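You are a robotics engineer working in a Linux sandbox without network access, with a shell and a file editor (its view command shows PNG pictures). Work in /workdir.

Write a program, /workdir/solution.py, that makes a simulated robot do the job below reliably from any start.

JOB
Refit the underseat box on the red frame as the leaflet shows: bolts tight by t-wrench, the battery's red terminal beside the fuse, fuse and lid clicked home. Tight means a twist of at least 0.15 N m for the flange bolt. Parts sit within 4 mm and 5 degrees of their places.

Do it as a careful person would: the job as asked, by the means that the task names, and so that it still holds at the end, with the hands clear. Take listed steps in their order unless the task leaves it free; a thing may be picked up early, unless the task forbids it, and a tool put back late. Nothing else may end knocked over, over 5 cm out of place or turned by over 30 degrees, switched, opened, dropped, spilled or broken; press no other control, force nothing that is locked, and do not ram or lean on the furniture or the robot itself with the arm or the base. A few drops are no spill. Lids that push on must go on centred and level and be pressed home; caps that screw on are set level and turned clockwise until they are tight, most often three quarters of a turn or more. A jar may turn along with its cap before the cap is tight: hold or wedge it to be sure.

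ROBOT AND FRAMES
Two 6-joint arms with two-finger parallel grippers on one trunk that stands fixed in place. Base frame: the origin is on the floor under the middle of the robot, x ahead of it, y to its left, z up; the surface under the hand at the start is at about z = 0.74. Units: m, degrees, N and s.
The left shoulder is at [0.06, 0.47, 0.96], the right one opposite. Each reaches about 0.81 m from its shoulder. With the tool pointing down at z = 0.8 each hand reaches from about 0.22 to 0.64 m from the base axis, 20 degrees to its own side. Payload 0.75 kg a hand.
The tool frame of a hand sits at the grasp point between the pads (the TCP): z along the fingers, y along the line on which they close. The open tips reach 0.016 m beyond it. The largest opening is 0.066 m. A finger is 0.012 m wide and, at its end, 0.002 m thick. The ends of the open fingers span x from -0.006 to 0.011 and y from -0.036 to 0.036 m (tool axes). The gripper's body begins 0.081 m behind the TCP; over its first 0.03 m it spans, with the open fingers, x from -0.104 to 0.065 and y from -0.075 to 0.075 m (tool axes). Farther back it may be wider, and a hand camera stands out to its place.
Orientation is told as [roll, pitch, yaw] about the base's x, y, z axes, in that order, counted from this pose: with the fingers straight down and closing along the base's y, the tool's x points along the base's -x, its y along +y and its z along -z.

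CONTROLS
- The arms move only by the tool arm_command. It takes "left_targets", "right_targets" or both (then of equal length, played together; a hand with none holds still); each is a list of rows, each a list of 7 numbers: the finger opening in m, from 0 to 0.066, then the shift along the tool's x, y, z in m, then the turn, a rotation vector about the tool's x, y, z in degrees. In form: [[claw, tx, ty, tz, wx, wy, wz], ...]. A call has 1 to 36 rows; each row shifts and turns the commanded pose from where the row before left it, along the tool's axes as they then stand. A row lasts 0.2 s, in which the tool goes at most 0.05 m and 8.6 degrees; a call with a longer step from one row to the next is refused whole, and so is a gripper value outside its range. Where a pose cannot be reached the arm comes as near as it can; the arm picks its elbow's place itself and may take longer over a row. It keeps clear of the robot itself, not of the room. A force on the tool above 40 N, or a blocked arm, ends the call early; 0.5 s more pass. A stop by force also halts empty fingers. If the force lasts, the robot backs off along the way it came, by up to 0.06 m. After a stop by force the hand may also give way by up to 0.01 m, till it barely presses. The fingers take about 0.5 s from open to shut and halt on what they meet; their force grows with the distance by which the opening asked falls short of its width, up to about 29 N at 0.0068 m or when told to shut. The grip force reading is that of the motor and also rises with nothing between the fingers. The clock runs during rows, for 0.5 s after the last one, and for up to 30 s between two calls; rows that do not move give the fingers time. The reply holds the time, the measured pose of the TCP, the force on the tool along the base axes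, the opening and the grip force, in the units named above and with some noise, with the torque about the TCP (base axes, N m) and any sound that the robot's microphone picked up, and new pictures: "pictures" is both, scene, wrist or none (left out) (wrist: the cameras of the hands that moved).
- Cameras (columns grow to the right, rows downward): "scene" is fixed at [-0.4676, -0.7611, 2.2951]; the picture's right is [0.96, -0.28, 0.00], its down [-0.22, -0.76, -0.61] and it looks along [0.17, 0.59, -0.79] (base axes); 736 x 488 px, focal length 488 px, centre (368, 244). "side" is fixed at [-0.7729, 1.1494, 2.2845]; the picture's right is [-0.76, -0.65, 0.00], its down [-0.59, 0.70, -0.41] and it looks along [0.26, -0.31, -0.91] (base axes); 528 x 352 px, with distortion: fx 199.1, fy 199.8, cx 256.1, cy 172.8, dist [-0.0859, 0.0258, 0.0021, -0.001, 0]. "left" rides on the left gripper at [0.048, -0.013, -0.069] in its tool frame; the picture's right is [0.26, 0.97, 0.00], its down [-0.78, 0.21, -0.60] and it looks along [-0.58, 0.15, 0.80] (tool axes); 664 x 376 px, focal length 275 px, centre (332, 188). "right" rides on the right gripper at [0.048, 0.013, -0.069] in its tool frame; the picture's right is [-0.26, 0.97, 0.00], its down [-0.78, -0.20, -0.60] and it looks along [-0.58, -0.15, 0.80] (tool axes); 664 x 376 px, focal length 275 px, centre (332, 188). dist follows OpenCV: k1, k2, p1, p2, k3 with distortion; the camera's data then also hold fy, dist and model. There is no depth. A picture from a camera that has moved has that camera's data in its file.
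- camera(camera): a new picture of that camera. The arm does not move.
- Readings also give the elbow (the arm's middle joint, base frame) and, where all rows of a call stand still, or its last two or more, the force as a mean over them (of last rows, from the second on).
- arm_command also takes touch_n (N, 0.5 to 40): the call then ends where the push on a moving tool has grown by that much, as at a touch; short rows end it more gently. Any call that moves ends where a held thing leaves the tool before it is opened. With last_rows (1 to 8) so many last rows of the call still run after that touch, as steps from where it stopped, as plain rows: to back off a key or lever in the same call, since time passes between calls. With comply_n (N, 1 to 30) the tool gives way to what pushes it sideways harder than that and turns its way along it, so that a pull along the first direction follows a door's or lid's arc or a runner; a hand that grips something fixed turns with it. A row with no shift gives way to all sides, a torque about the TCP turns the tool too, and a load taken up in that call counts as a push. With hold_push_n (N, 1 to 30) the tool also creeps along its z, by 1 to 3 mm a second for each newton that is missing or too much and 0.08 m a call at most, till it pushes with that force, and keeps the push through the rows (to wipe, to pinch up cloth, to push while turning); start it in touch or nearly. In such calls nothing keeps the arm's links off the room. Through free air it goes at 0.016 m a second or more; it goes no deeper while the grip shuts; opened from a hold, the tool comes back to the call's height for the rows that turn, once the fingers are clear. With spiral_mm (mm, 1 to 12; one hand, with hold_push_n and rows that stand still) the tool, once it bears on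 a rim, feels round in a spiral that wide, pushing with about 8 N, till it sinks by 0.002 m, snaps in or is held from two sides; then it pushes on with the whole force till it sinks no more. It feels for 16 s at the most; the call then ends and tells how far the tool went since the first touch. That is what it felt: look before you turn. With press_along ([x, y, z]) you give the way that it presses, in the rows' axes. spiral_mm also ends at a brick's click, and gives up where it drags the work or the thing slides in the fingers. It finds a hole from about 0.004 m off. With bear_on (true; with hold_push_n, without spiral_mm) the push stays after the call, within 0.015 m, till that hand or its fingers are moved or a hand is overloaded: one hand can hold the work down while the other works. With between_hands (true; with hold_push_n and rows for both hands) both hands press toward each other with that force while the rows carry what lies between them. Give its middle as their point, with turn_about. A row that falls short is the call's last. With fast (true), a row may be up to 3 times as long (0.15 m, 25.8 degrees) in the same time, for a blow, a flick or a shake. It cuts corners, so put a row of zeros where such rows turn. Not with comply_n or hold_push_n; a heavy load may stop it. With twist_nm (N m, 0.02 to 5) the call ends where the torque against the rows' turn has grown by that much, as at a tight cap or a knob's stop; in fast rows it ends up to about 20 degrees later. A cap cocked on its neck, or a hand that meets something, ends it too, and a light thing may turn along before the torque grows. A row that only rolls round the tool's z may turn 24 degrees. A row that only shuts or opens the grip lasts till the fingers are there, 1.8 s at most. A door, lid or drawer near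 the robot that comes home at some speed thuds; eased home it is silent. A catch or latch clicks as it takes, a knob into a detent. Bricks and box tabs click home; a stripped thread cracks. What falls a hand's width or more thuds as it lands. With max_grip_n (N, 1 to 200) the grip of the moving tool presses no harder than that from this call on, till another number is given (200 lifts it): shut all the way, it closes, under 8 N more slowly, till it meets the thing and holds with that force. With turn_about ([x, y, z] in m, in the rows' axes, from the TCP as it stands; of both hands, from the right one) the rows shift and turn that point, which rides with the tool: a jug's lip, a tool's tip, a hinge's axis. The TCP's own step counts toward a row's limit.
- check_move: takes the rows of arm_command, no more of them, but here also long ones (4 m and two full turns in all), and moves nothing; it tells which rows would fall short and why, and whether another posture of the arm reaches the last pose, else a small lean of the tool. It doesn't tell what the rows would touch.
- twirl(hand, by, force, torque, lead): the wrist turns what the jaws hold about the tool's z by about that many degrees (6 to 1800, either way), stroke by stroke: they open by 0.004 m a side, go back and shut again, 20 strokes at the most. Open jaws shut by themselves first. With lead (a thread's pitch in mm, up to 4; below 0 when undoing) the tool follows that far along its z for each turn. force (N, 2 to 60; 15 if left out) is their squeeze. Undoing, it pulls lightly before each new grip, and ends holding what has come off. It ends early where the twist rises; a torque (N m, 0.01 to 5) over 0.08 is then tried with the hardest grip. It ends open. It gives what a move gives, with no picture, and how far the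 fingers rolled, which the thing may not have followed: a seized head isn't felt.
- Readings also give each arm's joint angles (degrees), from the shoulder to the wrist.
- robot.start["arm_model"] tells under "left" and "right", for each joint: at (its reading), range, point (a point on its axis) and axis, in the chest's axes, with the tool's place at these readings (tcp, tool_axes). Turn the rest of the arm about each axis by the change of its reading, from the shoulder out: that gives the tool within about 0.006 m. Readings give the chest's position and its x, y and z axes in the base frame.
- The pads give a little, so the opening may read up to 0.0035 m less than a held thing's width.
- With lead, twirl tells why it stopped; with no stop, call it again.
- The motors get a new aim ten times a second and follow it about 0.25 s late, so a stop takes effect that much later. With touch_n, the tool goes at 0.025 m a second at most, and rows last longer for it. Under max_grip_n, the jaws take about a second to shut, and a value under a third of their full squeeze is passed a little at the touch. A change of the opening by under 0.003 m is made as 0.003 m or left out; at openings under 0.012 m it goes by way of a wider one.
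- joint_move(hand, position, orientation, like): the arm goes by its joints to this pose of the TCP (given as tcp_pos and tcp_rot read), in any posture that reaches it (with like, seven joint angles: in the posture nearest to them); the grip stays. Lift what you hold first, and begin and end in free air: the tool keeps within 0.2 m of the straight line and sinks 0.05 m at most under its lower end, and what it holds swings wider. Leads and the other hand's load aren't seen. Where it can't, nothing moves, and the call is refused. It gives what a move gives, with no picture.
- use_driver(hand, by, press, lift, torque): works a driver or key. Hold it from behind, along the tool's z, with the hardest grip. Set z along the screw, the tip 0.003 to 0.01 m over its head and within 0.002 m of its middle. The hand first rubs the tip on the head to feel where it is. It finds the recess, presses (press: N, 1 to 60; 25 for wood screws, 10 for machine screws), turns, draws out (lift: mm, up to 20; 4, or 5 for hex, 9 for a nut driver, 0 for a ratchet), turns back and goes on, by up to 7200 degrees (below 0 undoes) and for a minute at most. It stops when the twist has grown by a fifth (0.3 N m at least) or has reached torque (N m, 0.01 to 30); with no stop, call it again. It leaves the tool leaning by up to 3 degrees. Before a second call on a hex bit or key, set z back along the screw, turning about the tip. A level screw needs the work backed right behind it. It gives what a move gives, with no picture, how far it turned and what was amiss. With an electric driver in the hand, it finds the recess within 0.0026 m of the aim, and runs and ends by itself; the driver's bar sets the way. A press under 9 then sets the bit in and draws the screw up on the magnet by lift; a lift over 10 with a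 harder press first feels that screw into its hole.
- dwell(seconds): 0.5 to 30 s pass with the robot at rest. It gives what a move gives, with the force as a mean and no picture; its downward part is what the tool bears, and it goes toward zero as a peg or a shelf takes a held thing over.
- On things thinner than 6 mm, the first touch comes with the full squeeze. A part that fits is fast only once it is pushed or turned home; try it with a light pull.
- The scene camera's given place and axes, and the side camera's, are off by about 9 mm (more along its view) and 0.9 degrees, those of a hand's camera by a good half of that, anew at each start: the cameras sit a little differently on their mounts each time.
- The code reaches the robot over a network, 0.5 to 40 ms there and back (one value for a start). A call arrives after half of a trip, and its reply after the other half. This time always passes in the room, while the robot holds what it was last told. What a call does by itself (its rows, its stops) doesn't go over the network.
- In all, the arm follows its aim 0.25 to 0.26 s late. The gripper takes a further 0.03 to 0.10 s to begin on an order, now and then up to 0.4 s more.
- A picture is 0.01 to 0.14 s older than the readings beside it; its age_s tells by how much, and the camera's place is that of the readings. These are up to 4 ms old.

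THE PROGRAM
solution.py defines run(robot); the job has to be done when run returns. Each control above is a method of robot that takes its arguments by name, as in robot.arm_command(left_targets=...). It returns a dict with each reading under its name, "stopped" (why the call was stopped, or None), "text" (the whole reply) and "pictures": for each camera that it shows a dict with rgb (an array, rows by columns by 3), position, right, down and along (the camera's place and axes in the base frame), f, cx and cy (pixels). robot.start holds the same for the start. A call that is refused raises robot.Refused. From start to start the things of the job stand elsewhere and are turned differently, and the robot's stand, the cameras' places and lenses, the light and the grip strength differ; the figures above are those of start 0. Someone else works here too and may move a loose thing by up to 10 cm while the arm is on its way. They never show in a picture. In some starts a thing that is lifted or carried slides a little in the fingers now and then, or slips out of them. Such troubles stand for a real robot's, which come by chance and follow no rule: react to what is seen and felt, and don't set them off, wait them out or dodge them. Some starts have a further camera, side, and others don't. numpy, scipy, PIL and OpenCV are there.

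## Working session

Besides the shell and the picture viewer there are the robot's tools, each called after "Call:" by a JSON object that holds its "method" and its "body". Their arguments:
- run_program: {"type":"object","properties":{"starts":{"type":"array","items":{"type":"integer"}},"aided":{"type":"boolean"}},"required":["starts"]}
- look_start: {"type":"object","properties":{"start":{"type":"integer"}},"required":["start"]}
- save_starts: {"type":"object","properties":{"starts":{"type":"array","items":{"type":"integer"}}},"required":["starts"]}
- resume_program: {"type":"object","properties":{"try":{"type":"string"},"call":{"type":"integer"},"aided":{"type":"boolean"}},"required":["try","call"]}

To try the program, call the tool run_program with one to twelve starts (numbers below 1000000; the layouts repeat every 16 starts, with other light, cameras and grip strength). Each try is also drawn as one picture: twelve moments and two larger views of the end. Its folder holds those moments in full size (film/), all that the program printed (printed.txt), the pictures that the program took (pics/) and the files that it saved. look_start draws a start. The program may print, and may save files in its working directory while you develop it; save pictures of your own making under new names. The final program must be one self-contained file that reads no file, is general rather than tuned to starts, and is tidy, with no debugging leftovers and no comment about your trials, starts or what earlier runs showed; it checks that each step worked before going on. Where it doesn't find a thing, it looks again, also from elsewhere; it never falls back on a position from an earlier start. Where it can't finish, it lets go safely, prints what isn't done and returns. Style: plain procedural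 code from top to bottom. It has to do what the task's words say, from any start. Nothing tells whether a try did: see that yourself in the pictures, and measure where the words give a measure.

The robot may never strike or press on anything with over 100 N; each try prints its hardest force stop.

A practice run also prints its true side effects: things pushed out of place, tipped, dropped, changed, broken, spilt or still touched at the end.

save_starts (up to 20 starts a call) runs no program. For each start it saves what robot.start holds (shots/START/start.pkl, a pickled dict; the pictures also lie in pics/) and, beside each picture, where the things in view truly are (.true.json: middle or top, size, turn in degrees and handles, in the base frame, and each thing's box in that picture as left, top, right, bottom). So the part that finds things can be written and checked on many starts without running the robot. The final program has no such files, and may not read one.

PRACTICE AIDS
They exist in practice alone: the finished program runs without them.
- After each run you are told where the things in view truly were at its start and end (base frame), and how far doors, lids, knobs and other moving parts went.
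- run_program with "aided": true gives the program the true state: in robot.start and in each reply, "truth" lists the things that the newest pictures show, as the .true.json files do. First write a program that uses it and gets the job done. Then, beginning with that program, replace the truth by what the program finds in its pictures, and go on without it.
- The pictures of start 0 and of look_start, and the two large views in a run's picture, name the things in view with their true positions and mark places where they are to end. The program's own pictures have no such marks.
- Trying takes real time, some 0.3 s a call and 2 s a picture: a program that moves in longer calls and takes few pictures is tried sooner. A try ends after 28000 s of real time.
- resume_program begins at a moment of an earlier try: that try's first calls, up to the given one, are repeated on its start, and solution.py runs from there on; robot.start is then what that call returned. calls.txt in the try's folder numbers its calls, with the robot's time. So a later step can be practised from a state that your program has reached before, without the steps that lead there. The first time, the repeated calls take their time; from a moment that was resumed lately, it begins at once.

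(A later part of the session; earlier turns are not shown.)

```bash
cd /workdir; cat src/p1*.py src/p2*.py src/p3*.py
```

```text
"""Refit the underseat box on the red frame: box, four bolts, battery, fuse, lid."""
from heapq import heappop, heappush
from itertools import combinations, product

import cv2
import numpy as np
import scipy.sparse as sparse
from scipy.sparse.csgraph import connected_components, dijkstra
from scipy.spatial import ConvexHull
from scipy.spatial.distance import cdist
from scipy.spatial.transform import Rotation

MM = 0.001
X, Y, Z = np.eye(3)
HANDS = ('left', 'right')
OTHER = {'left': 'right', 'right': 'left'}
SIDE = {'left': 1, 'right': -1}
RANDOM = np.random.default_rng(0)

NOW = {}      # the robot, its last readings and the height of the table
ARM = {}      # for each hand: its calibration, its last order and what it holds
PLACE = {}    # for each thing: its pose
WORLD = {}    # for each thing: the blocks that the arms have to keep clear of
THREADS = {}  # for two of the frame's holes: their place, and the views that showed them
FITTED = set()    # the things that are in their places


class Failed(Exception):
    """A step could not be done."""


# ---------------------------------------------------------------- geometry

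def unit(v):
    return np.asarray(v, float) / np.linalg.norm(v, axis=-1, keepdims=True)


def rot(axis, degrees):
    return Rotation.from_rotvec(np.asarray(axis, float) * np.radians(degrees)).as_matrix()


def rz(degrees):
    c, s = np.cos(np.radians(degrees)), np.sin(np.radians(degrees))
    return np.array([[c, -s, 0], [s, c, 0], [0, 0, 1]])


def ry(degrees):
    c, s = np.cos(np.radians(degrees)), np.sin(np.radians(degrees))
    return np.array([[c, 0, s], [0, 1, 0], [-s, 0, c]])


def rvec(R):
    return np.degrees(Rotation.from_matrix(R).as_rotvec())


def pose(R, p=(0, 0, 0)):
    T = np.eye(4)
    T[:3, :3], T[:3, 3] = R, p
    return T


def shift(p):
    return pose(np.eye(3), p)


def up(height):
    return shift(Z * height)


def about(point, R):
    return shift(point) @ pose(R) @ shift(-np.asarray(point))


def inv(T):
    return pose(T[:3, :3].T, -T[:3, :3].T @ T[:3, 3])


def at(T, points):
    return np.asarray(points, float) @ T[:3, :3].T + T[:3, 3]


def twist(v):
    """The pose for a shift in mm and a rotation vector in degrees."""
    return pose(rot(v[3:], 1), np.asarray(v[:3]) * MM)


def apart(A, B):
    return np.linalg.norm(A[:3, 3] - B[:3, 3])


def angle(A, B):
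    cosine = (np.sum(A[:3, :3] * B[:3, :3]) - 1) / 2
    return np.degrees(np.arccos(np.clip(cosine, -1, 1)))


def between(A, B, t):
    R = rot(rvec(B[:3, :3] @ A[:3, :3].T), t) @ A[:3, :3]
    return pose(R, A[:3, 3] + t * (B - A)[:3, 3])


def bearing(v):
    return np.degrees(np.arctan2(v[1], v[0]))


def slant(v):
    """The angle between a direction and the vertical."""
    return np.degrees(np.arctan2(np.hypot(v[0], v[1]), v[2]))


def wrap(degrees, period=360):
    return (np.asarray(degrees) + period / 2) % period - period / 2


def level(T):
    return pose(rz(bearing(T[:3, 0])), T[:3, 3])


# -------------------------------------------------------------- kinematics

DOWN = np.diag([-1.0, 1, -1])
SHOULDER = {h: np.array([0.06, 0.47 * SIDE[h], 0.96]) for h in HANDS}
JOINT_SIGN = {'left': np.array([-1.0, 1, 1, -1, 1, -1]), 'right': np.ones(6)}
UPPER_ARM, FOREARM, HAND = np.array([0.0595, 0, 0.3]), 0.3, 0.1998
LOWEST = np.array([-175, -104, 2, -175, -105, -175])
HIGHEST = np.array([175, 70, 178, 175, 126, 175])
AHEAD = np.array([0, 9, 130, 0, 41, 0])    # in this posture the fingertips are about where they are read
STIFFNESS = np.array([300, 160, 250, 65, 110, 10])
STALL = 12.2    # N m; the shoulder can hold more than this, but it cannot rise against it
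HEAVY = 0.3     # kg; a thing of this mass droops in the fingers, and cannot be lifted far out
PAD = np.array([2.7, 0, 12]) * MM    # middle of the fingertips' pads in the tool frame
MOUNT = {h: pose(Rotation.from_matrix([[0.2565 * s, -0.7752, -0.5772], [0.9666, 0.2057 * s, 0.1532 * s],
                                       [0, -0.5972, 0.8021]]).as_matrix(), [0.0477, -0.0127 * s, -0.0697])
         for h, s in SIDE.items()}    # each hand's camera in its tool frame, by design


def pointing(azimuth, tilt, roll=0):
    """The tool leaning from straight down toward an azimuth; with no roll its camera is low."""
    return rz(azimuth) @ ry(-tilt) @ DOWN @ rz(roll)


def chain(h, q):
    """The joints' axes, a point on each of them, and the pose of the tool."""
    R1 = rz(q[0])
    R2 = R1 @ ry(q[1])
    R3 = R2 @ ry(q[2])
    R4 = R3 @ rz(q[3])
    R5 = R4 @ ry(q[4])
    elbow = SHOULDER[h] + R2 @ UPPER_ARM
    wrist = elbow + R3[:, 2] * FOREARM
    axes = np.array([Z, R1[:, 1], R2[:, 1], R3[:, 2], R4[:, 1], R5[:, 2]])
    points = np.array([SHOULDER[h], SHOULDER[h], elbow, wrist, wrist, wrist])
    return axes, points, pose(R5 @ rz(q[5]), wrist + R5[:, 2] * HAND)


def fk(h, q):
    return chain(h, q)[2]


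def ik(h, T, near, margin):
    """The joint angles nearest to `near` that reach T, or None."""
    w = T[:3, 3] - T[:3, 2] * HAND - SHOULDER[h]
    upper, crank = np.linalg.norm(UPPER_ARM), slant(UPPER_ARM)
    cosine = (w @ w - upper ** 2 - FOREARM ** 2) / (2 * upper * FOREARM)
    if abs(cosine) > 1 - margin * 0.006:
        return None
    bend = np.arccos(min(cosine, 1))
    lead = np.degrees(np.arctan2(FOREARM * np.sin(bend), upper + FOREARM * cosine))
    arm = [bearing(w), slant(w) - lead - crank, np.degrees(bend) + crank]
    M = (rz(arm[0]) @ ry(arm[1] + arm[2])).T @ T[:3, :3]
    a, b, c = bearing(M[:, 2]), slant(M[:, 2]), bearing([-M[2, 0], M[2, 1]])
    both = [np.array(arm + [a, b, c]), np.array(arm + [wrap(a + 180), -b, wrap(c + 180)])]
    fit = [q for q in both if np.all(q > LOWEST + margin) and np.all(q < HIGHEST - margin)]
    return min(fit, key=lambda q: np.abs(q - near).sum(), default=None)


def read_pose(h):
    R = Rotation.from_euler('xyz', NOW['read'][h + '_tcp_rot'], degrees=True).as_matrix()
    return pose(R @ DOWN, NOW['read'][h + '_tcp_pos'])


def joints(h):
    """The joint angles as read, made finer by the reading of the tool's pose."""
    q = np.delete(NOW['read'][h + '_joint angles'], 2) * JOINT_SIGN[h]
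    fine = ik(h, read_pose(h), q, -10)
    return fine if fine is not None and np.abs(fine - q).max() < 0.15 else q


def opening(h):
    return NOW['read'][h + '_finger_gap']


def actual(h, q):
    """The true joint angles at these readings: the pose that is read is shifted, and the joints' zeros are off."""
    return ik(h, shift(ARM[h]['bias']) @ fk(h, q), q, -90) + ARM[h]['offsets']


def tool_at(h, q):
    """Where the tool truly is at these joint readings."""
    return ARM[h]['base'] @ fk(h, actual(h, q))


def here(h):
    return tool_at(h, joints(h))


def goal(h):
    return tool_at(h, ARM[h]['q'])


def solve(h, T, near=None, margin=3):
    """The joint readings at which the tool truly is at T, or None."""
    arm = ARM[h]
    q = ik(h, inv(arm['base']) @ T, arm['q'] if near is None else near, margin)
    return None if q is None else ik(h, shift(-arm['bias']) @ fk(h, q - arm['offsets']), q, 0.5)


def arc(h, q0, q1, step=0.035, turn=7):
    """Even steps of the joints from q0 to q1."""
    Ts = [fk(h, q) for q in np.linspace(q0, q1, 7)]
    longest = max(max(apart(A, B) / step, angle(A, B) / turn) for A, B in zip(Ts, Ts[1:]))
    return list(np.linspace(q0, q1, int(6 * longest) + 2)[1:])


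def trace(h, q0, poses):
    """The joint angles along some poses of the tool, or None if one can't be reached."""
    qs = [q0]
    for T in poses:
        q = solve(h, T, qs[-1], 1.5)
        if q is None or np.abs(q - qs[-1]).max() > 35:
            return None
        qs.append(q)
    return qs[1:]


def straight(h, q0, B, step=0.02, turn=6):
    A = tool_at(h, q0)
    n = int(max(apart(A, B) / step, angle(A, B) / turn)) + 1
    return trace(h, q0, [between(A, B, (i + 1) / n) for i in range(n)])


# ------------------------------------------------- driving the soft joints

def call(control, **arguments):
    reply = getattr(NOW['robot'], control)(**arguments)
    if 'left_tcp_pos' in reply:
        NOW['read'] = reply
    NOW['clicks'] += any(word in str(reply.get('heard')) for word in ('snap', 'click'))
    return reply


def torques(h, q, force, point):
    """The joint torques from a force on a point that is given in the tool frame."""
    axes, points, T = chain(h, q)
    return np.cross(axes, at(T, point) - points) @ force


def weights(h, q, mass, centre):
    """The joint torques from the arm's own weight, and those from a load with its centre in the tool frame."""
    axes, points, T = chain(h, q)
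    shoulder, elbow, wrist = points[1:4]
    links = ((0.8, 0.3 * shoulder + 0.7 * elbow, 2), (0.35, 0.65 * elbow + 0.35 * wrist, 3),
             (0.45, 0.15 * elbow + 0.85 * wrist, 4), (0.85, wrist + 0.07 * T[:3, 2], 6))
    own = np.zeros(6)
    for kg, point, n in links:
        own[:n] -= 9.81 * kg * np.cross(axes[:n], point - points[:n])[:, 2]
    return own, torques(h, q, -9.81 * mass * Z, centre)


def strain(h, q, load=None):
    """The torque on the shoulder, with what the hand holds or with a load of this mass and centre."""
    return sum(weights(h, q, *(load or (ARM[h]['mass'], ARM[h]['centre']))))[1]


def may_rise(h, q):
    return ARM[h]['mass'] < HEAVY or strain(h, q) < NOW['limit']


def tipped(h, T, degrees):
    """The tool's pose T with the wrist tipped toward the shoulder about the foot of what the hand holds."""
    outward = unit((at(T, -HAND * Z) - SHOULDER[h]) * [1, 1, 0])
    return about(at(T, ARM[h]['inside'][:3, 3]), rot(np.cross(outward, Z), degrees)) @ T


def spared(h, q0, q1):
    """The joints q1, with the load tipped a little if the shoulder would have to rise from q0 but cannot."""
    if q1[1] > q0[1] - 0.1 or may_rise(h, q0):
        return q1
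    for degrees in np.arange(0, 6, 0.1):
        q = solve(h, tipped(h, tool_at(h, q1), -degrees), q1, 0.5)
        if q is not None and q[1] >= q0[1]:
            return q
    raise Failed('the %s shoulder cannot lift its load' % h)


def aim(h, q, way=0):
    """The aim that holds the joints at q against gravity, and against friction on their way."""
    own, load = weights(h, q, ARM[h]['mass'], ARM[h]['centre'])
    sag = own * [0, 0.125, 0.15, 0.5, 0.3, 0] + np.degrees(load / STIFFNESS)
    friction = [0.13, 0.19, 0.12, 0.22, 0.25, 0.11] + np.abs(own + load) * [0, 0.08, 0.083, 0.12, 0, 0]
    return q - sag + friction * way


def send(h, aims, gap=None, **options):
    """Play a list of joint aims as rows, and tell if they ran to their end."""
    arm, rows = ARM[h], []
    arm['gap'] = arm['gap'] if gap is None else gap
    for q in aims:
        A, B = fk(h, arm['aim']), fk(h, q)
        n = int(max(apart(A, B) / 0.04, angle(A, B) / 7.5)) + 1
        for step in np.linspace(arm['aim'], q, n + 1)[1:]:
            B = fk(h, step)
            D, A = inv(A) @ B, B
            rows.append([float(x) for x in (arm['gap'], *D[:3, 3], *rvec(D[:3, :3]))])
        arm['aim'] = q
    for i in range(0, len(rows), 36):
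        reply = call('arm_command', **{h + '_targets': rows[i:i + 36]}, **options)
        if reply['stopped'] or 'out of reach' in reply['text']:
            resync(h)
            if reply['stopped'] and not options:
                raise Failed('the %s arm was %s' % (h, reply['stopped']))
            return False
    return True


def resync(h):
    """Order the pose in which the arm is, so that the running sum of the rows is known again."""
    arm = ARM[h]
    arm['q'] = joints(h)
    arm['aim'] = aim(h, arm['q'])
    T = fk(h, arm['aim'])
    turn = Rotation.from_matrix(T[:3, :3] @ DOWN).as_euler('xyz', degrees=True)
    like = np.insert(arm['q'] * JOINT_SIGN[h], 2, 0)
    try:
        call('joint_move', hand=h, position=T[:3, 3].tolist(), orientation=turn.tolist(), like=like.tolist())
    except NOW['robot'].Refused:
        arm['aim'] = arm['q']


def follow(h, qs, gap=None, **options):
    """Lead the joints through qs, taking up their friction on the way and easing off at the end.
    The more the shoulder bears, the more slowly it can rise."""
    last, way, aims = joints(h), np.zeros(6), []
    q = last
    for target in qs:
        target = spared(h, q, target)
        rows = int(max(q[1] - target[1], 0) / max(1.8 * (STALL - strain(h, q)), 0.25)) + 1
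        for q in np.linspace(q, target, rows + 1)[1:]:
            moves = np.abs(q - last) > [0.03, 0.03 if may_rise(h, q) else 0.11, 0.03, 0.03, 0.03, 0.03]
            way, last = np.where(moves, np.sign(q - last), way), np.where(moves, q, last)
            aims.append(aim(h, q, 0.85 * way))
    ARM[h]['q'] = q
    return send(h, aims + [aims[-1], aim(h, q)], gap, **options)


def learn(h, gain=0.2):
    """The sum of the rows drifts: after a move in free air, correct it by where the arm came to rest."""
    ARM[h]['aim'] = ARM[h]['aim'] + gain * np.clip(joints(h) - ARM[h]['q'], -2, 2)


def line(h, T, gap=None, step=0.02):
    qs = straight(h, ARM[h]['q'], T, step)
    if qs is None or not follow(h, qs, gap):
        raise Failed('a straight move is out of reach of the %s arm' % h)


def grip(h, gap):
    send(h, [ARM[h]['aim']] * 2, gap)
    return opening(h)


def settle(h, T, point=PAD, tolerance=0.0005, lever=0.012, tries=8):
    """Bring the tool to T by small pushes on a few joints at a time. What counts is the place of
    `point`, its height less than the rest, and the turn as it shows on an arm of length `lever`."""
    weight, boost = np.array([1, 1, 0.5]), np.full(6, 0.7)
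    scatter = np.array([0.2, 0.35, 0.3, 0.2, 0.2, 0.1]) * MM
    for attempt in range(tries + 1):
        q = joints(h)
        now = tool_at(h, q)
        error = np.r_[(at(T, point) - at(now, point)) * weight, lever * np.radians(rvec((T @ inv(now))[:3, :3]))]
        if np.linalg.norm(error) < tolerance or attempt == tries:
            break
        J = np.radians(np.r_[[torques(h, q, row, point) for row in np.diag(weight)], lever * chain(h, q)[0].T])
        plans, free = [], may_rise(h, q)
        for some in (list(c) for n in range(1, 6) for c in combinations(range(6), n)):
            dq = np.zeros(6)
            dq[some] = np.linalg.solve(J[:, some].T @ J[:, some] + 1e-7 * np.eye(len(some)), J[:, some].T @ error)
            if dq[1] >= 0 or free:
                plans.append((np.sum((error - J @ dq) ** 2) + 1e-7 * dq @ dq + np.sum(scatter[some] ** 2), dq))
        dq = min(plans, key=lambda plan: plan[0])[1]
        ARM[h]['q'] = q + dq
        send(h, [aim(h, q + dq, np.sign(dq) * boost)] * 2 + [aim(h, q + dq)])
        done = np.divide(joints(h) - q, dq, out=np.ones(6), where=dq != 0)
        boost += 0.12 * (done < 0.5) - 0.1 * (done > 1.5)
        learn(h, 0.3)
    ARM[h]['q'] = q
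    return np.linalg.norm(error) < tolerance


def hold(h, name=None, points=(), mass=0, centre=PAD):
    """Note what a hand holds: its outline, mass and centre, in the tool frame."""
    ARM[h].update(thing=name, held=np.reshape(points, (-1, 3)), mass=mass, centre=centre)


def begin(robot):
    NOW.update(robot=robot, read=robot.start, table=0.74, pictures=0, clicks=0, missed=[], tried=[],
               chance=0, limit=STALL)
    cv2.setNumThreads(1)
    for h in HANDS:
        ARM[h] = dict(gap=0.066, base=np.eye(4), bias=np.zeros(3), offsets=np.zeros(6), mount=MOUNT[h])
        hold(h)
        resync(h)


# ------------------------------------------------------------ keeping clear

def block(T, xs, ys, zs):
    """The six faces of a block that spans these ranges (mm) in the frame T."""
    normals = np.r_[T[:3, :3].T, -T[:3, :3].T]
    reach = np.array([xs[1], ys[1], zs[1], -xs[0], -ys[0], -zs[0]]) * MM
    return np.c_[normals, reach + normals @ T[:3, 3]]


def lattice(xs, ys, zs, spacing=20):
    """Points that fill a block with these ranges (mm)."""
    rows = [np.linspace(a, b, int(np.ceil((b - a) / spacing)) + 1) for a, b in (xs, ys, zs)]
    return np.array(list(product(*rows))) * MM


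def finger_outline(depths):
    """Points round one finger at these depths behind its tip (mm); y counts from its pad."""
    points = []
    for d in depths:
        back = np.interp(d, [0, 16, 66, 76, 97], [-2, -7, -29, -29, -22])
        front = np.interp(d, [0, 16, 46, 64, 97], [7.5, 11, 18, 28, 22])
        thick = np.interp(d, [0, 16, 56, 97], [2, 8.5, 25, 26])
        points += product((back, (back + front) / 2, front), (0, thick), [16 - d])
    return np.array(points) * MM


FINGER = finger_outline([0, 4, 8, 13, 19, 26, 35, 45, 56, 66, 80, 95])
GRIPPER = np.r_[lattice((-32, 25), (-75, 75), (-100, -81)), lattice((-104, -80), (-25, 25), (-130, -98)),
                lattice((-70, -50), (-25, 25), (-135, -108)), lattice((43, 65), (-25, 25), (-88, -68))]


def links(h, q):
    """Balls that cover the arm from the shoulder to the back of the gripper."""
    _, points, T = chain(h, actual(h, q))
    stations = points[1], points[2], points[3], at(T, -0.115 * Z)
    return at(ARM[h]['base'], np.concatenate([np.linspace(a, b, n + 1)[1:]
                                              for a, b, n in zip(stations, stations[1:], (6, 10, 3))]))


def hand_points(gap):
    finger = FINGER + Y * gap / 2
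    return np.r_[finger, finger * [1, -1, 1], GRIPPER]


def distances(points, skip=()):
    """How far each point is from the nearest thing."""
    result = np.full(len(points), 1.0) if 'table' in skip else points[:, 2] - NOW['table']
    faces = [b for name, blocks in WORLD.items() if name not in skip for b in blocks]
    if faces:
        faces = np.transpose(faces, (1, 0, 2))
        heights = faces[..., :3] @ points.T - faces[..., 3:]
        result = np.minimum(result, heights.max(0).min(0))
    return result


def clearance(h, q, gap=None, skip=(), tips=0.0):
    """The room that arm, hand and load have at q; the fingertips may come closer by `tips`."""
    T, balls = tool_at(h, q), links(h, q)
    local = np.r_[hand_points(ARM[h]['gap'] if gap is None else gap),
                  ARM[h]['held'][:0 if 'load' in skip else None]]
    points = np.r_[at(T, local), balls]
    allowance = np.r_[tips * np.clip((local[:, 2] + 0.05) / 0.04, 0, 1), np.full(len(balls), -0.037)]
    own = np.r_[points[:len(local)], balls[15:16] * [1, 1, 0]] - SHOULDER[h]
    own[:, 2] = np.maximum(own[:, 2], 0)
    room = min(np.min(distances(points, skip) + allowance), np.linalg.norm(own, axis=1).min() - 0.11)
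    if 'other arm' not in skip:
        g = OTHER[h]
        others = np.r_[links(g, ARM[g]['q'])[6:], at(goal(g), np.r_[hand_points(ARM[g]['gap']), ARM[g]['held']][::5])]
        if np.linalg.norm(others - T[:3, 3], axis=1).min() < 0.4:
            gaps = np.linalg.norm(points[::3, None] - others, axis=2) + np.minimum(allowance[::3, None], 0)
            room = min(room, gaps[:, :13].min() - 0.045, gaps[:, 13:].min() - 0.02)
    return room


def least_room(h, qs, gap=None, skip=(), tips=0.0):
    return -1 if qs is None else min(clearance(h, q, gap, skip, tips) for q in qs)


def parked(h):
    return np.array([-5 * SIDE[h], -35, 115, 0, 85, 0.0])


def posture(h, T, margin=3):
    """The usual posture for a pose of the tool, or None."""
    return solve(h, T, parked(h) * [1, 1, 1, 1, -T[2, 2], 1], margin)


def way_out(h, q, gap, margin, arriving=False):
    """Small steps, upward by preference, that lead from q to where the arm has room, or back from there."""
    qs = [q]
    while len(qs) < 12 and clearance(h, qs[-1], gap) < margin:
        T = tool_at(h, qs[-1])
        ways = unit([Z, -T[:3, 2], Z - T[:3, 2] + 1e-6, Z + X, Z - X, Z + Y, Z - Y])
        steps = [(solve(h, shift(0.01 * way) @ T, qs[-1], 1), 0.003 * way[2]) for way in ways]
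        steps = [(clearance(h, step, gap) + bonus, step) for step, bonus in steps
                 if step is not None and (not arriving or step[1] < qs[-1][1] or may_rise(h, step))]
        if not steps:
            break
        qs.append(max(steps, key=lambda step: step[0])[1])
    return qs


def waypoints(h, q0, q1):
    """Postures by way of which the arm may get from q0 to q1, starting with these two."""
    nodes = [q0, q1, parked(h)]
    for q in (q0, q1):
        T = tool_at(h, q)
        for rise, back in product((0, 0.04, 0.1, 0.18), (0, 0.05, 0.12)):
            nodes.append(solve(h, up(rise) @ T @ up(-back), q) if rise or back else None)
        nodes += [np.r_[q[0], parked(h)[1:3], q[3:]], np.r_[q[0], parked(h)[1:5], q[5]]]
        nodes += [q + by * np.array([0, -1, bend, 0, 0.8 - bend, 0]) for by, bend in ((10, 0), (20, 0), (20, 1), (35, 1))]
        for turn, *by in RANDOM.normal((0, 0, 0, 0.12), (80, 0.07, 0.07, 0.06), (40 * (ARM[h]['mass'] > HEAVY), 4)):
            nodes.append(solve(h, shift(by) @ about(at(T, ARM[h]['centre']), rz(turn)) @ T, q))
    nodes += list((q0 + q1) / 2 + RANDOM.normal(0, 1, (30, 6)) * [15, 15, 15, 25, 25, 25] - [0, 15, 0, 0, 0, 0])
    return np.array([q for q in nodes if q is not None and np.all((q > LOWEST) & (q < HIGHEST))])


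def route(h, q1, gap=None, margin=0.015, lean=25):
    """A way for the joints to q1 that keeps clear of everything and a load about upright, or None."""
    def slope(q):
        return slant((tool_at(h, q) @ ARM[h]['inside'])[:3, 2]) if ARM[h]['mass'] > 0.1 else 0

    def room(q):
        return -1 if slope(q) > lean else clearance(h, q, gap)

    def free(qs, need):
        return all(room(b) > need and (b[1] > a[1] - 0.1 or may_rise(h, a)) for a, b in zip(qs, qs[1:]))

    def leg(a, b, need):
        qs = straight(h, a, tool_at(h, b)) if ARM[h]['mass'] > HEAVY else None
        if qs and np.abs(qs[-1] - b).max() < 1 and min(abs(q[4]) for q in qs) > 12 and free([a] + qs, need):
            return qs
        return arc(h, a, b) if free([a] + arc(h, a, b, 0.02, 7), need) else None

    gap, lean = max(ARM[h]['gap'], gap or 0), lean + max(slope(ARM[h]['q']), slope(q1))
    first, last = way_out(h, ARM[h]['q'], gap, margin), way_out(h, q1, gap, margin, True)
    nodes = waypoints(h, first[-1], last[-1])
    cost = np.linalg.norm((nodes[:, None] - nodes) * [1, 1, 1, 0.4, 0.4, 0.2], axis=2) + 10
    rooms, legs = {}, {}
    while True:
        length, before = dijkstra(sparse.csr_matrix(cost), indices=1, return_predecessors=True)
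        if np.isinf(length[0]):
            return None
        i, way = 0, first[1:]
        while i != 1:
            j = before[i]
            for k in {i, j} - set(rooms):
                rooms[k] = room(nodes[k])
            if j > 1 and rooms[j] < margin:
                cost[j], cost[:, j] = 0, 0
                break
            if (i, j) not in legs:
                legs[i, j] = leg(nodes[i], nodes[j], min(margin, rooms[i] - MM, rooms[j] - MM))
            if legs[i, j] is None:
                cost[j, i] = 0
                break
            way += legs[i, j] + [nodes[j]] * int(j != 1)
            i = j
        else:
            return way + last[::-1]


def travel(h, q, gap=None):
    if q is None:
        raise Failed('a place is out of reach of the %s arm' % h)
    heavy = ARM[h]['mass'] > HEAVY
    for margin, lean in zip((0.05, 0.035, 0.035, 0.02) if heavy else (0.015, 0.015, 0.01, 0.006), (8, 8, 15, 25)):
        way = route(h, q, gap, margin, lean if heavy else 25)
        if way is not None and follow(h, way, gap):
            return learn(h)
    raise Failed('there is no free way for the %s arm' % h)


def park(h):
    if np.abs(ARM[h]['q'] - parked(h)).max() > 2:
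        travel(h, parked(h))
```

```bash
cd /workdir; cat src/p5.py src/p6.py src/p8.py
```

```text
# -------------------------------------------------- the things, in millimetres

def mirrored(half):
    """The outline of a thing whose half at positive y is given from its low x to its high x."""
    return np.array([(x, -y) for x, y in half] + list(half)[::-1], float)


def both(part):
    return [part(1), part(-1)]


HOLES = np.array([(-181.7, -50), (-181.7, 50), (181.7, -85), (181.7, 85)])
PLATES = ((-199, -165), (-79, 79)), ((165, 199), (-114, 114))
PLATE_TOP, BOX_RISE, COLLAR_TOP = 118.8, 14, 110
FRAME = shape(8, *[prism(rectangle(*plate), 112, PLATE_TOP) for plate in PLATES],
              *both(lambda s: rod((-175, 78 * s, 100), (-10, 110 * s, 100), 9)),
              *both(lambda s: rod((-10, 110 * s, 100), (128, 123 * s, 100), 9)),
              *both(lambda s: rod((186, 119 * s, 10), (186, 119 * s, 100), 9)),
              *both(lambda s: rod((-188, 78 * s, 10), (-188, 78 * s, 100), 9)),
              *[marking(ring(3, 12, *hole), PLATE_TOP) for hole in HOLES])

RIM = mirrored([(-163.5, 52), (-159.4, 69.5), (-136, 78.4), (0.6, 101.6), (143, 115.6), (158, 109), (164.5, 93)])
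SOCKET = np.array([-70.8, -51.9, 73.6])
BOX = shape(5, marking(RIM, 109.4), marking(rectangle((-58, -53.5), (-86, 86)), 99.5),
            marking(rectangle((-161.5, -152.6), (-45, 45)), 99.5), marking(rectangle((19.5, 85), (-8.4, 9.2)), 4.4),
            marking([(-166, 65), (-196.5, 65), (-196.5, -65), (-166, -65)], 109.4, False),
            marking([(166, 100), (196.5, 100), (196.5, -100), (166, -100)], 109.4, False),
            marking(rectangle((-11.2, 11.2), (-14.3, 14.3)) + SOCKET[:2], SOCKET[2]),
            marking(rectangle((-8.6, 8.6), (-11.6, 11.6)) + SOCKET[:2], SOCKET[2]),
            *[marking(ring(r, 16, *hole), COLLAR_TOP) for hole in HOLES for r in (3.7, 8.9)])
THREAD = shape(1, marking(ring(2.9, 16), 0))
COLLAR = shape(1.5, marking(ring(3.7, 16), 0), marking(ring(8.9, 24), 0))
BOX_HULL = shape(20, *[marking(RIM * (1 - (109.4 - z) * np.array([4, 7]) / 1e4), z) for z in (0, 20, 42, 64, 86, 109.4)],
                 marking(rectangle((-196.5, -166), (-65, 65)), 104), marking(rectangle((166, 196.5), (-100, 100)), 104))
BATTERY = shape(4, prism(rectangle((-19, 19), (-56, 56)), 0, 85),
                marking(rectangle((-17, 7), (-55, -32.5)), 86.7), marking(rectangle((-17, 7), (32.5, 55)), 86.7))
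LID_EDGE = mirrored([(-53.2, 52), (-48.5, 65), (-33.3, 71.8), (53, 86.2)])
LID = shape(4, marking(LID_EDGE, 3), marking(rectangle((-42.7, 4), (-35.5, 35.5)), 3.3),
            marking([(-30.5, -35.5), (-30.5, 35.5)], 3.3, False), prism(rectangle((16, 26), (-25.5, 25.5)), 3, 15))
FUSE = shape(1.5, prism(rectangle((-7, 7), (-10, 10)), 0, 22), prism(rectangle((-7.8, 7.8), (-10.6, 10.6)), 22, 34))
BOLT = shape(1.5, prism(ring(5.77, 6), 1.3, 9), prism(ring(7, 24), 0, 1.3, True), prism(ring(2.5, 16), -10, 0, True))
BOLT_CLOSE = shape(1, prism(ring(5.7, 6), 1.3, 8.4), marking(ring(5, 6), 9), prism(ring(6.9, 24), 0, 1.3, True),
                   prism(ring(2.5, 16), -10, 0, True))
WRENCH_PARTS = (prism(ring(8.2, 24), 0, 29, True), prism(ring(4.5, 24), 29, 155, True),
                rod((-90, 0, 159.5), (90, 0, 159.5), 4.5))
WRENCH, STEM, HANDLE = shape(4, *WRENCH_PARTS), shape(4, *WRENCH_PARTS[:2]), shape(4, WRENCH_PARTS[2])
WRENCH_HULL = shape(10, marking(ring(8.2, 8), -45), prism(ring(7, 4), -45, 155), WRENCH_PARTS[2])    # with room to slide
RACK = shape(4, prism(rectangle((-30, 30), (-105, 105)), 0, 7.7), prism(rectangle((-13, 13), (-88.5, 50.5)), 7.7, 21.5),
             *[marking(ring(2.4, 8, 0, y), 21.5) for y in (-73, -37, -1, 35)])
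STAND_FLOOR, STAND_TOP, LEAFLET_SLOPE = 8, 57, 54
STAND = shape(3, prism(rectangle((-18, 18), (-18, 18)), 8, STAND_TOP), marking(ring(9.8, 24), STAND_TOP))
TRUNK = block(np.eye(4), (-250, 187), (-650, 650), (0, 855))
UNSEEN = [TRUNK, block(np.eye(4), (150, 900), (-900, 900), (0, 935)), block(np.eye(4), (720, 900), (-900, 900), (0, 1100)),
          block(np.eye(4), (-600, 600), (-1200, -620), (0, 2000))]    # where the hands stay out until they have looked


def frame_blocks(T):
    tubes = [block(T @ pose(rz(turn * s), [0, 0.111 * s, 0]), xs, (-10, 10), (90, 110))
             for s in (1, -1) for turn, xs in ((11, (-200, 0)), (4.5, (0, 195)))]
    legs = [block(T @ shift(np.array([x, y * s, 0]) * MM), (-9, 9), (-9, 9), (0, 110))
            for s in (1, -1) for x, y in ((186, 119), (-188, 78))]
    plates = [block(T, *plate, (90, PLATE_TOP)) for plate in PLATES]
    return tubes + legs + plates + [block(T, (-205, 205), (-135, 135), (0, 10))]


def box_blocks(T):
    walls = []
    for a, b in zip(RIM, np.roll(RIM, -1, 0)):
        wall = T @ pose(rz(bearing(b - a)) @ rot(X, 4.5), np.r_[a, 109.4] * MM)
        walls.append(block(wall, (0, np.linalg.norm(b - a)), (0, 4), (-109.7, 0)))
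    return walls + [block(T, (-197, -163), (-65, 65), (104, 110)), block(T, (164, 197), (-100, 100), (104, 110)),
                    block(T, (-58, -53.5), (-88, 88), (0, 99.5)), block(T, (-162, -152.6), (-45, 45), (90, 99.5)),
                    block(T, (-82, -58), (-66.2, -37.6), (0, SOCKET[2])), block(T, (-155, -30), (-72, 72), (0, 4.4)),
                    block(T, (-30, 155), (-92, 92), (0, 4.4))] + both(
        lambda s: block(T @ shift(np.array([22.3 * s - 111.9, 0, 0]) * MM), (-1.3, 1.3), (-60, 60), (0, 34)))


def battery_blocks(T):
    return [block(T, (-19.5, 19.5), (-56.5, 56.5), (0, 85))] + both(
        lambda s: block(T @ shift(Y * 0.044 * s), (-11, 1), (-6, 6), (0, 94)))


def lid_blocks(T):
    return [block(T, (-53, 53), (-86, 86), (0, 3)), block(T, (16, 26), (-26, 26), (0, 19))]


def fuse_blocks(T):
    return [block(T, (-7.8, 7.8), (-10.6, 10.6), (0, 34))]


def bolt_blocks(T):
    return [block(T, (-7, 7), (-7, 7), (0, 9)), block(T, (-2.5, 2.5), (-2.5, 2.5), (-10, 0))]


def wrench_blocks(T):
    return [block(T, (-5, 5), (-5, 5), (0, 164)), block(T, (-8.2, 8.2), (-8.2, 8.2), (0, 29)),
            block(T, (-91, 91), (-5, 5), (154.5, 164.5))]


def stand_blocks(T):
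    return [block(T, (-28, 28), (-32, 32), (0, 8)), block(T, (-18, 18), (-18, 18), (0, STAND_TOP))]


def rack_blocks(T):
    screws = [block(T @ shift(np.array([x, y, 0]) * MM), (-3, 3), (-3, 3), (0, 10.7))
              for x, y in product((-22.5, 22.5), (-96, 96))]
    return screws + [block(T, (-30, 30), (-105, 105), (0, 7.7)), block(T, (-13, 13), (-88.5, 50.5), (0, 21.5))]


# ------------------------------------------------ ways to hold and to move them

def tool_on(R, point, pad=PAD):
    """The pose of a tool that is turned by R and has its pads at a point."""
    return pose(R, point - R @ pad)


def facing(direction, closing):
    """The turn of a tool that points along a direction and closes along another."""
    z = unit(direction)
    y = unit(closing - z * (z @ closing))
    return np.c_[np.cross(y, z), y, z]


def grips(point, closing, leans, width, gap, dislike=0.0, direction=-Z, seats=True):
    """Grips on a point of a thing (mm), leaning about the line on which the fingers close. The fingers
    read `width` on it and open by `gap` to take it; `seats` tells if it can be fitted in such a grip."""
    return [dict(tool=tool_on(facing(rot(closing, -lean) @ direction, s * closing), np.array(point) * MM),
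                 width=width * MM, gap=gap * MM, dislike=dislike + 0.4 * (min(abs(lean), 60) / 45) ** 2, seats=seats)
            for lean in leans for s in (1, -1)]


def wall_grips(xs, depth):
    """Grips on the long walls of the box, `depth` under their rim."""
    found = []
    for x, side in product(xs, (1, -1)):
        y, beyond = np.interp([x, x + 1], *RIM[:len(RIM) // 2].T) * -1
        R = rz(bearing([1, beyond - y]) * side) @ rot(X, -4.5 * side)
        point = np.array([x, side * (y - 2), 109.4]) - depth * R[:, 2]
        found += grips(point, R[:, 1] * side, range(-30, 31, 10), 3.5, 30, abs(x - np.mean(xs)) / 40, -R[:, 2])
    return found


LEANS = list(product([0], (0, -8, 8, -15, 15)))
SKEWS = list(product((0, -15, 15, -30, 30), (0, -12, 12)))
KIND = dict(
    frame=dict(model=FRAME, blocks=frame_blocks, centre=(0, 0, 110)),
    rack=dict(model=RACK, blocks=rack_blocks, centre=(0, 0, 10)),
    stand=dict(model=STAND, blocks=stand_blocks, centre=(0, 0, STAND_TOP)),
    wrench=dict(model=WRENCH, hull=WRENCH_HULL, body=WRENCH['points'],
                blocks=wrench_blocks, mass=0.19, centre=(0, 0, 120), rests=[np.eye(3)]),
    box=dict(model=BOX, hull=BOX_HULL, blocks=box_blocks, mass=0.5, centre=(0, 0, 50), rests=[np.eye(3)], rise=0.04,
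             doubt=[1, 1, 1, 4, 1, 1], skews=[(0, 0)], grips=wall_grips((-12, 14, 40), 24)),
    battery=dict(model=BATTERY, blocks=battery_blocks, mass=0.45, centre=(0, 0, 42), rests=[np.eye(3)], rise=0.04,
                 doubt=[2, 1, 2, 2, 3, 2], skews=LEANS,
                 grips=grips((0, 0, 70), X, (-42, -35, -25, -12, 0, 12, 25, 35, 42), 38.5, 60)),
    lid=dict(model=LID, blocks=lid_blocks, mass=0.05, centre=(5, 0, 3), rests=[np.eye(3)], rise=0.04,
             doubt=[2, 1, 2, 2, 3, 2], skews=LEANS,
             grips=grips((21, 0, 11), X, (-42, -35, -25, -12, 0, 12, 25, 35, 42), 9, 26)),
    fuse=dict(model=FUSE, blocks=fuse_blocks, mass=0.01, centre=(0, 0, 17), rests=[ry(87), np.eye(3)], rise=0.035,
              lies=[ry(87), ry(101), ry(73), ry(93) @ rz(18), ry(93) @ rz(-18), ry(88) @ rz(90), ry(0), ry(180)],
              scores=(0.5, 0.6), doubt=[1, 0.5, 1, 1, 4, 3], skews=SKEWS,
              grips=[dict(how, dislike=how['dislike'] + 4 * max(0, how['tool'][2, 0]))    # a low camera sees its foot
                     for how in grips((0, 0, 28), Y, range(-30, 31, 10), 20.5, 34)]
              + grips((0, 0, 27), Y, (-43, 43), 20.5, 34, seats=False)
              + grips((0, 0, 24), Y, (-115, -90, -65, 65, 90, 115), 20.5, 34, seats=False)
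              + grips((0, 0, 24), X, (-115, -90, -65, -43, 43, 65, 90, 115), 15, 28, 0.3, seats=False)
              + grips((0, 0, 17), Z, (-25, 0, 25), 33.5, 48, 1.5, X, False)
              + grips((0, 0, 17), Z, (-25, 0, 25), 33.5, 48, 1.5, -X, False)),
    bolt=dict(model=BOLT, blocks=bolt_blocks, mass=0.01, centre=(0, 0, 3), rests=[ry(106)], rise=0.035,
              lies=[ry(106) @ rz(30), ry(100), ry(65) @ rz(15), ry(52), ry(180)],
              scores=(0.36, 0.45), doubt=[0.8, 0.5, 0.8, 2, 4, 3], skews=SKEWS,
              grips=grips((0, 0, 3.5), Y, (22, 35, 48, 55, 60, 63), 12.6, 24)[1::2]
              + grips((0, 0, 3.5), Y, (35, 50, 63, 80, 93, 106, 120, 137, 150), 12.6, 24, seats=False)
              + grips((0, 0, 3.5), Y, (65, 80, 93, 106, 120, 137, 150), 12.6, 19, 1, seats=False)
              + grips((0, 0, -7), Y, (80, 106, 128, 148), 4.3, 12, 1.5, seats=False)
              + grips((0, 0, -0.5), Z, (-20, 0, 20), 18.5, 28, 2, X, False)))


def kind(name):
    return KIND[name.split()[0]]


def outline(name):
    points = kind(name).get('hull', kind(name)['model'])['points']
    return points[::len(points) // (500 if name == 'box' else 150) + 1]


def resting(model, R, place):
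    """The pose of a shape that is turned by R and lies on the surface at `place`."""
    points = model['points'] @ R.T
    return pose(R, place - [*(points[:, :2].min(0) + points[:, :2].max(0)) / 2, min(points[:, 2].min(), 0)])


def load_of(name, tool):
    """The mass of a thing, and its centre in the frame of a tool that has this pose on it."""
    return kind(name)['mass'], at(inv(tool), np.array(kind(name)['centre']) * MM)


def effort(h, name, poses, grip, gap):
    """How awkward it is to lead a thing through some poses in a grip; infinite where it can't be done."""
    tools = [P @ grip['tool'] for P in poses]
    q = posture(h, tools[0]) if abs(tools[0][2, 1]) < 0.3 and tools[0][2, 2] < -0.4 else None
    rest = None if q is None else trace(h, q, tools[1:])
    if rest is None:
        return np.inf
    qs, skip = np.array([q] + rest), (name, 'other arm', 'load')
    room = least_room(h, qs, gap, skip, 0.002)
    if room < 0.0005:
        return np.inf
    around = least_room(h, qs, gap, skip + ('table',), 0.012)
    wants = ((40 - qs[:, 2].min()) / 15, (25 - np.abs(qs[:, 4]).min()) / 8, (0.006 - room) / 0.002,
             (0.014 - around) / 0.007, (strain(h, q, load_of(name, grip['tool'])) - STALL + 0.7) / 0.8)
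    return grip['dislike'] + np.sum(np.maximum(wants, 0) ** 2)


def slide(h, name, P, T):
    """The shifts over the table, one after the other, that bring a thing at P with the tool on it at T to
    where it can be lifted, or None. Small things are pushed aside only if need be."""
    load, points = load_of(name, inv(P) @ T), at(P, outline(name))
    if load[0] < HEAVY:
        return []
    for spare, small in ((0.8, []), (0.45, []), (0.6, BOLTS + ['fuse']), (0.2, [])):
        skip, seen = (name, 'table', 'other arm', 'load', *small), {(0, 0)}
        ways = [(strain(h, posture(h, T, 1.5), load), distances(points, skip).min(), [(0, 0)])]
        while ways and len(seen) < 250:
            torque, room, way = heappop(ways)
            if torque < STALL - spare:
                return [np.r_[cell, 0] * 0.01 for cell in way[1:]]
            for cell in set(product(*[(c - 1, c, c + 1) for c in way[-1]])) - seen:
                seen.add(cell)
                by = np.r_[cell, 0] * 0.01
                q, left = posture(h, shift(by) @ T), distances(points + by, skip).min()
                if q is not None and left > min(0.004, room + 0.001) and clearance(h, q, 0.04, skip) > 0.003:
                    heappush(ways, (strain(h, q, load), left, way + [cell]))
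    return None


def lifts(P, height):
    return [up(z) @ P for z in np.linspace(0.003, height, int(height / 0.04) + 2)]


def rest_places(name, near):
    """Poses in which a thing can be put down on the way: on the table and clear of the rest. A bolt can also
    stand on its head on a flange of the fitted box, for where the hands share no other place."""
    spots = NOW['spots'][distances(NOW['spots'], (name, 'table')) > 0.025]
    reach = np.array([np.linalg.norm(spots - SHOULDER[h], axis=1) for h in HANDS])
    room = np.minimum(distances(spots + 0.05 * Z, (name, 'table')), 0.09)
    wishes = [reach.max(0), np.linalg.norm(spots - near, axis=1), *np.abs(reach - 0.55)]
    places = []
    for R, yaw in product(kind(name)['rests'], range(0, 360, 20)):
        P = resting(kind(name)['model'], rz(yaw) @ R, np.zeros(3))
        points = at(P, outline(name))
        chosen = []
        for wish in wishes:
            order = np.argsort(wish - 3 * room + 0.2 * wishes[0])[:150]
            spot = next((s for s in spots[order] if distances(points + s, (name, 'table')).min() > 0.008), None)
            if spot is not None and all(np.linalg.norm(spot - other) > 0.05 for other in chosen):
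                chosen.append(spot)
        places += [shift(spot) @ P for spot in chosen]
        if name in BOLTS and 'box' in FITTED:
            places += [pose(rz(yaw) @ ry(180), at(PLACE['box'], np.array([x, y, COLLAR_TOP + 9]) * MM))
                       for x, y in ((-181, 0), (181, -25))]
    return places


def efforts(h, name, grip, endings, places):
    """The effort of fitting a thing by each of the endings in a grip, and of having it at each place."""
    return np.array([effort(h, name, way, grip, grip['width'] + 0.005) if grip['seats'] else np.inf for way in endings]
                    + [effort(h, name, lifts(P, kind(name)['rise']), grip, grip['gap']) for P in places])


def hazard(name, T, gap):
    """The risk in taking a thing with the tool at T: that the fingers land on something beside it if they are
    a little off, or that it goes wrong as it did before."""
    points = at(up(0.003) @ T, hand_points(gap))
    room = min(distances(points + [*offset, 0], (name, 'table')).min() for offset in ring(3, 8) * MM)
    return (min(room, 0) / 0.0007) ** 2 + 5 * sum(apart(T, U) < 0.005 and angle(T, U) < 10 for U in NOW['tried'])


def plan(name, P, endings, chance=0.0):
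    """How to take a thing at P so that it gets to its place with the least effort, directly or by way of
    places where it is taken anew. Gives the hand, the grip, the tool's pose, those places and what is
    left to do from each. With no endings the thing only has to be put aside."""
    keys = [(h, grip) for h in HANDS for grip in kind(name)['grips']]
    places, n = rest_places(name, P[:3, 3]), len(endings)
    table = np.array([efforts(h, name, grip, endings, places) for h, grip in keys])
    raised = np.array([place[2, 3] > NOW['table'] + 0.05 for place in places])
    left = np.r_[np.zeros(n), np.full(len(places), np.inf if n else 0)]
    for _ in range(3 if n else 0):
        left[n:] = (table[:, n:] + (table + left).min(1, keepdims=True)).min(0) + 3 + 4 * raised
    if name.startswith('bolt'):
        P = pose(rz(bearing(P[:3, 2])) @ ry(slant(P[:3, 2])), P[:3, 3])
    spins = range(0, 360, 20) if name.startswith('bolt') and P[2, 2] < -0.9 else [0]
    options = []
    for (k, (h, grip)), spin, (yaw, lean) in product(enumerate(keys), spins, kind(name)['skews']):
        skew = abs(yaw) / 8 + abs(lean) / 5
        bound = (table[k] + left)[n if skew else 0:].min(initial=np.inf) + skew + RANDOM.uniform(0, chance)
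        S = P @ pose(rz(spin))
        T = S @ grip['tool']
        S = about(at(T, PAD), rz(yaw) @ rot(np.cross(Z, T[:3, 1]), lean)) @ S
        options.append((bound, h, dict(grip, seats=grip['seats'] and not skew), S))
    best = (np.inf,)
    for bound, h, grip, S in sorted(options, key=lambda option: option[0]):
        if bound + grip['dislike'] < best[0]:
            T, total = S @ grip['tool'], bound + effort(h, name, lifts(S, kind(name)['rise']), grip, grip['gap'])
            total += total < best[0] and hazard(name, T, grip['gap'])
            if total < best[0] and slide(h, name, P, T) is not None:
                best = total, h, grip, T
    if np.isinf(best[0]):
        raise Failed('no hand can bring the %s to its place' % name)
    return (*best[1:], places, left)


# ------------------------------------------------------ taking and putting

def lowest(h, T, gap, name, most=0.003):
    """The tool's pose T, raised just enough for the fingers to stay off what is around."""
    poses = [up(z) @ T for z in np.arange(0, most + 1e-6, 0.0005)]
    return max(poses, key=lambda U: min(distances(at(U, hand_points(gap)), (name,)).min(), 0.0005))


def go_above(h, T, height, gap=None):
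    """Travel to a place above T, in the posture that also reaches T. A load that cannot be lifted there
    arrives tipped, so that the shoulder only has to sink from there on."""
    q = posture(h, T, 1.5)
    travel(h, solve(h, up(height) @ (T if q is None or may_rise(h, q) else tipped(h, T, 5)), q, 1.5), gap)


def pinch(h, T, gap):
    """Lower the tool to T with the fingers open by `gap`, shut them and give their opening."""
    line(h, up(0.008) @ T, gap, step=0.008)
    learn(h)
    settle(h, up(0.008) @ T, tolerance=0.0007, tries=4)
    if here(h)[2, 3] > T[2, 3] + 0.011:
        raise Failed('the fingers have landed on something')
    line(h, T, step=0.003)
    settle(h, T, tolerance=0.001, tries=2)
    return grip(h, 0)


def carry(h, name, I):
    """Note that a hand holds a thing, whose pose in the tool frame is I."""
    hold(h, name, at(I, outline(name)), *load_of(name, inv(I)))
    ARM[h]['inside'] = I
    WORLD.pop(name, None)


def holder(name):
    return next((h for h in HANDS if ARM[h]['thing'] == name), None)


def held(h):
    """The pose of the thing in a hand."""
    return here(h) @ ARM[h]['inside']


def finger_solids(T, gap):
    return [ConvexHull(at(T, part)).equations * [1, 1, 1, -1] for part in finger_parts(gap)]


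def see_held(name, views, I, gap, down):
    """The pose, in the tool frame, of a thing that was at I between the fingers, and its score. It may have
    swung about the pads, or slid `down`."""
    fingers, doubt = finger_solids(np.eye(4), gap), kind(name)['doubt']
    model, spins = (BOLT_CLOSE, range(0, 60, 8)) if name in BOLTS else (kind(name)['model'], [0])
    changes = np.array([[*down * drop, droop * doubt[3], swing, 0] for swing in range(-30, 31, 2)
                        for drop in (0, 2, 4, 6, 9) for droop in (-2, -1, 0, 1, 2)])
    scores = edge_scores(views, model, I, changes, 2, fingers, PAD)[0]
    likely = changes[np.argsort(0.001 * np.abs(changes).sum(1) - scores)]
    starts = [np.zeros(6), likely[0], likely[np.abs(likely - likely[0]).max(1) > 5][0]]
    fits = [refine(views, model, shift(PAD) @ twist(change) @ shift(-PAD) @ I @ pose(rz(spin)), doubt, solids=fingers, pivot=PAD)
            for change, spin in product(starts, spins)]
    fits = [(J @ pose(rz(bearing((inv(J) @ I)[:3, 0]) * (name in BOLTS))), score) for J, score in fits]
    return max(fits, key=lambda fit: fit[1] - 0.003 * angle(fit[0], I) - 6 * np.linalg.norm(at(fit[0] @ inv(I), PAD) - PAD))


def check_hold(h):
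    """Make sure that a hand still holds its thing, and see how it sits between the fingers. Of the box its own
    camera shows too little, so the other hand looks too."""
    name, how, T = ARM[h]['thing'], ARM[h]['grip'], here(h)
    if abs(opening(h) - how['width']) > 0.0015 + 0.2 * how['width'] or opening(h) < 0.001:
        raise Failed('the %s is not well in the hand' % name)
    if how['seats']:
        views = [dict(snap(h), free=WHOLE)]
        if name == 'box':
            views += look(at(held(h), 0.1 * Z), 0.33, 2, (), (10, 60), OTHER[h])
            park(OTHER[h])
        views = [dict(view, camera=inv(T) @ view['camera']) for view in views]
        I, score = see_held(name, views, ARM[h]['inside'], opening(h), -T[2, :3])
        print('   hold', name, desc(inv(ARM[h]['inside']) @ I), round(score, 2), opening(h), 'tilt %.0f' % slant((here(h) @ I)[:3, 2]), NOW['is'](name, here(h) @ I))  # DBG
        NOW['extra'].append((NOW['pictures'], len(views), name, h, ARM[h]['inside'], I, T, how))  # DBG
        if score > 0.15:
            carry(h, name, I)


def take(h, name, how, T):
    """Pick a thing up from where it is known to be, with the tool at T."""
    K, P = kind(name), PLACE[name]
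    NOW['tried'].append(T)
    q = solve(h, up(K['rise']) @ T, posture(h, T), 1.5)
    travel(h, q, next((gap for gap in (0.066, 0.045) if clearance(h, q, gap) > 0.006), how['gap']))
    seen, score = refine([snap(h)], K['model'], P, [1.2, 1.2, 0.3, 0.3, 0.3, K['doubt'][5]], pull=0.005)
    print('   pre', name, h, desc(T), ((seen - P)[:3, 3] * 1000).round(1), round(score, 2), NOW['is'](name, seen))  # DBG
    if score < 0.1:
        raise Failed('the %s is not where it was' % name)
    shifts, T = slide(h, name, P, T), seen @ inv(P) @ T
    put(name, seen)
    if pinch(h, lowest(h, T, how['gap'], name), how['gap']) < 0.001:
        NOW['missed'].append(middle(name))
        raise Failed('the fingers missed the %s' % name)
    I = shift((inv(here(h)) @ T)[:3, 3] * [1, 0, 1]) @ inv(how['tool'])
    for by in shifts:
        line(h, shift(by + 0.001 * Z) @ T, step=0.003)
        put(name, shift(by) @ seen)
    if shifts:
        T = shift(shifts[-1]) @ T
        learn(h, 0.5)
        print('   slid', by, desc(inv(T) @ here(h)), strain(h, joints(h), load_of(name, inv(I))))  # DBG
    ARM[h].update(grip=how, taken=goal(h))
    carry(h, name, I)
    NOW['limit'] = np.clip(strain(h, joints(h)) + 0.3, STALL - 0.55, STALL + 0.1)
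    line(h, up(K['rise']) @ T, step=0.008)
    check_hold(h)
    NOW['tried'].pop()


def let_go(h, gap, rise):
    """Open the fingers and raise the hand."""
    hold(h)
    follow(h, [joints(h)], gap)
    line(h, up(rise) @ goal(h), step=0.008)


def put_down(h, P):
    """Set the held thing down at P."""
    name, gap = ARM[h]['thing'], ARM[h]['grip']['gap']
    T, rise = lowest(h, P @ inv(ARM[h]['inside']), gap, name), kind(name)['rise']
    print('   put down', name, desc(P))  # DBG
    go_above(h, T, rise)
    line(h, T, step=0.005)
    put(name, P)
    let_go(h, gap, rise)


def ways_on(h, endings, places, left):
    """The effort of each way to go on with the thing in a hand, as it is seen to sit there or else as it was
    meant to: the endings, the places, and last of all putting it back."""
    name, how = ARM[h]['thing'], ARM[h]['grip']
    for tool in (inv(ARM[h]['inside']), how['tool']):
        costs = efforts(h, name, dict(how, tool=tool), endings, places) + left
        if np.isfinite(costs.min(initial=np.inf)):
            break
    return np.r_[costs, 1e3]


def where_taken(h):
    """The pose of the held thing with the hand back where it took it."""
    P = ARM[h]['taken'] @ ARM[h]['inside']
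    heights = [at(T, outline(ARM[h]['thing']))[:, 2].min() for T in (P, PLACE[ARM[h]['thing']])]
    return up(max(0, heights[1] - heights[0])) @ P


def fetch(name, endings):
    """Bring a thing above its place, in a grip in which it can be fitted there; gives the hand and the
    ending that it can take. With no endings, the thing is put aside."""
    for leg in range(6):
        locate(name)
        h, how, T, places, left = plan(name, PLACE[name], endings, NOW['chance'])
        park(OTHER[h])
        take(h, name, how, T)
        k = ways_on(h, endings, places, left).argmin()
        if k < len(endings):
            go_above(h, endings[k][0] @ inv(ARM[h]['inside']), (endings[k][-1] - endings[k][0])[2, 3])
            check_hold(h)
            return h, endings[k]
        put_down(h, (places + [where_taken(h)])[k - len(endings)])
        if not endings:
            return None
    raise Failed('the %s could not be brought into a good grip' % name)


def enter(h, P, mouth, entry, play, lever, check, turns=()):
    """Lower the held thing toward P and by `entry` into an opening whose mouth is `mouth` above P. Where it
    lands on the rim, try again turned or beside that place. Gives the tool's pose that takes it on to P."""
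    ahead = unit((P @ inv(ARM[h]['inside']))[:3, :3] @ (Z - X) * [1, 1, 0] + 1e-9)
    beside = np.cross(Z, ahead)
    around = [(-a, -b, 0) for a, b in [*ring(1.1, 6)[[1, 5, 3, 0, 2, 4]], *ring(2, 7)]]
    for a, b, turn in [(0, 0, 0), (-0.6, 0, 0), *[(-0.3, 0, turn) for turn in turns], *around]:
        I = ARM[h]['inside']
        T = shift((a * ahead + b * beside) * play) @ P @ pose(rz(turn)) @ inv(I)
        line(h, up(mouth + 0.0045) @ T, step=0.008)
        learn(h)
        settle(h, up(mouth + 0.0035) @ T, I[:3, 3], 0.3 * play + 0.0001, lever, 6)
        line(h, up(mouth - entry) @ T, step=0.003)
        print('   enter', round(a, 1), round(b, 1), turn, desc(inv(P) @ held(h)), NOW['spy'](h))  # DBG
        if held(h)[2, 3] < P[2, 3] + mouth - 0.35 * entry:
            return shift((here(h) - T)[:3, 3] * [1, 1, 0]) @ T
        line(h, up(mouth + 0.008) @ T, step=0.004)
        check(h)
    raise Failed('the %s does not go in' % ARM[h]['thing'])
```

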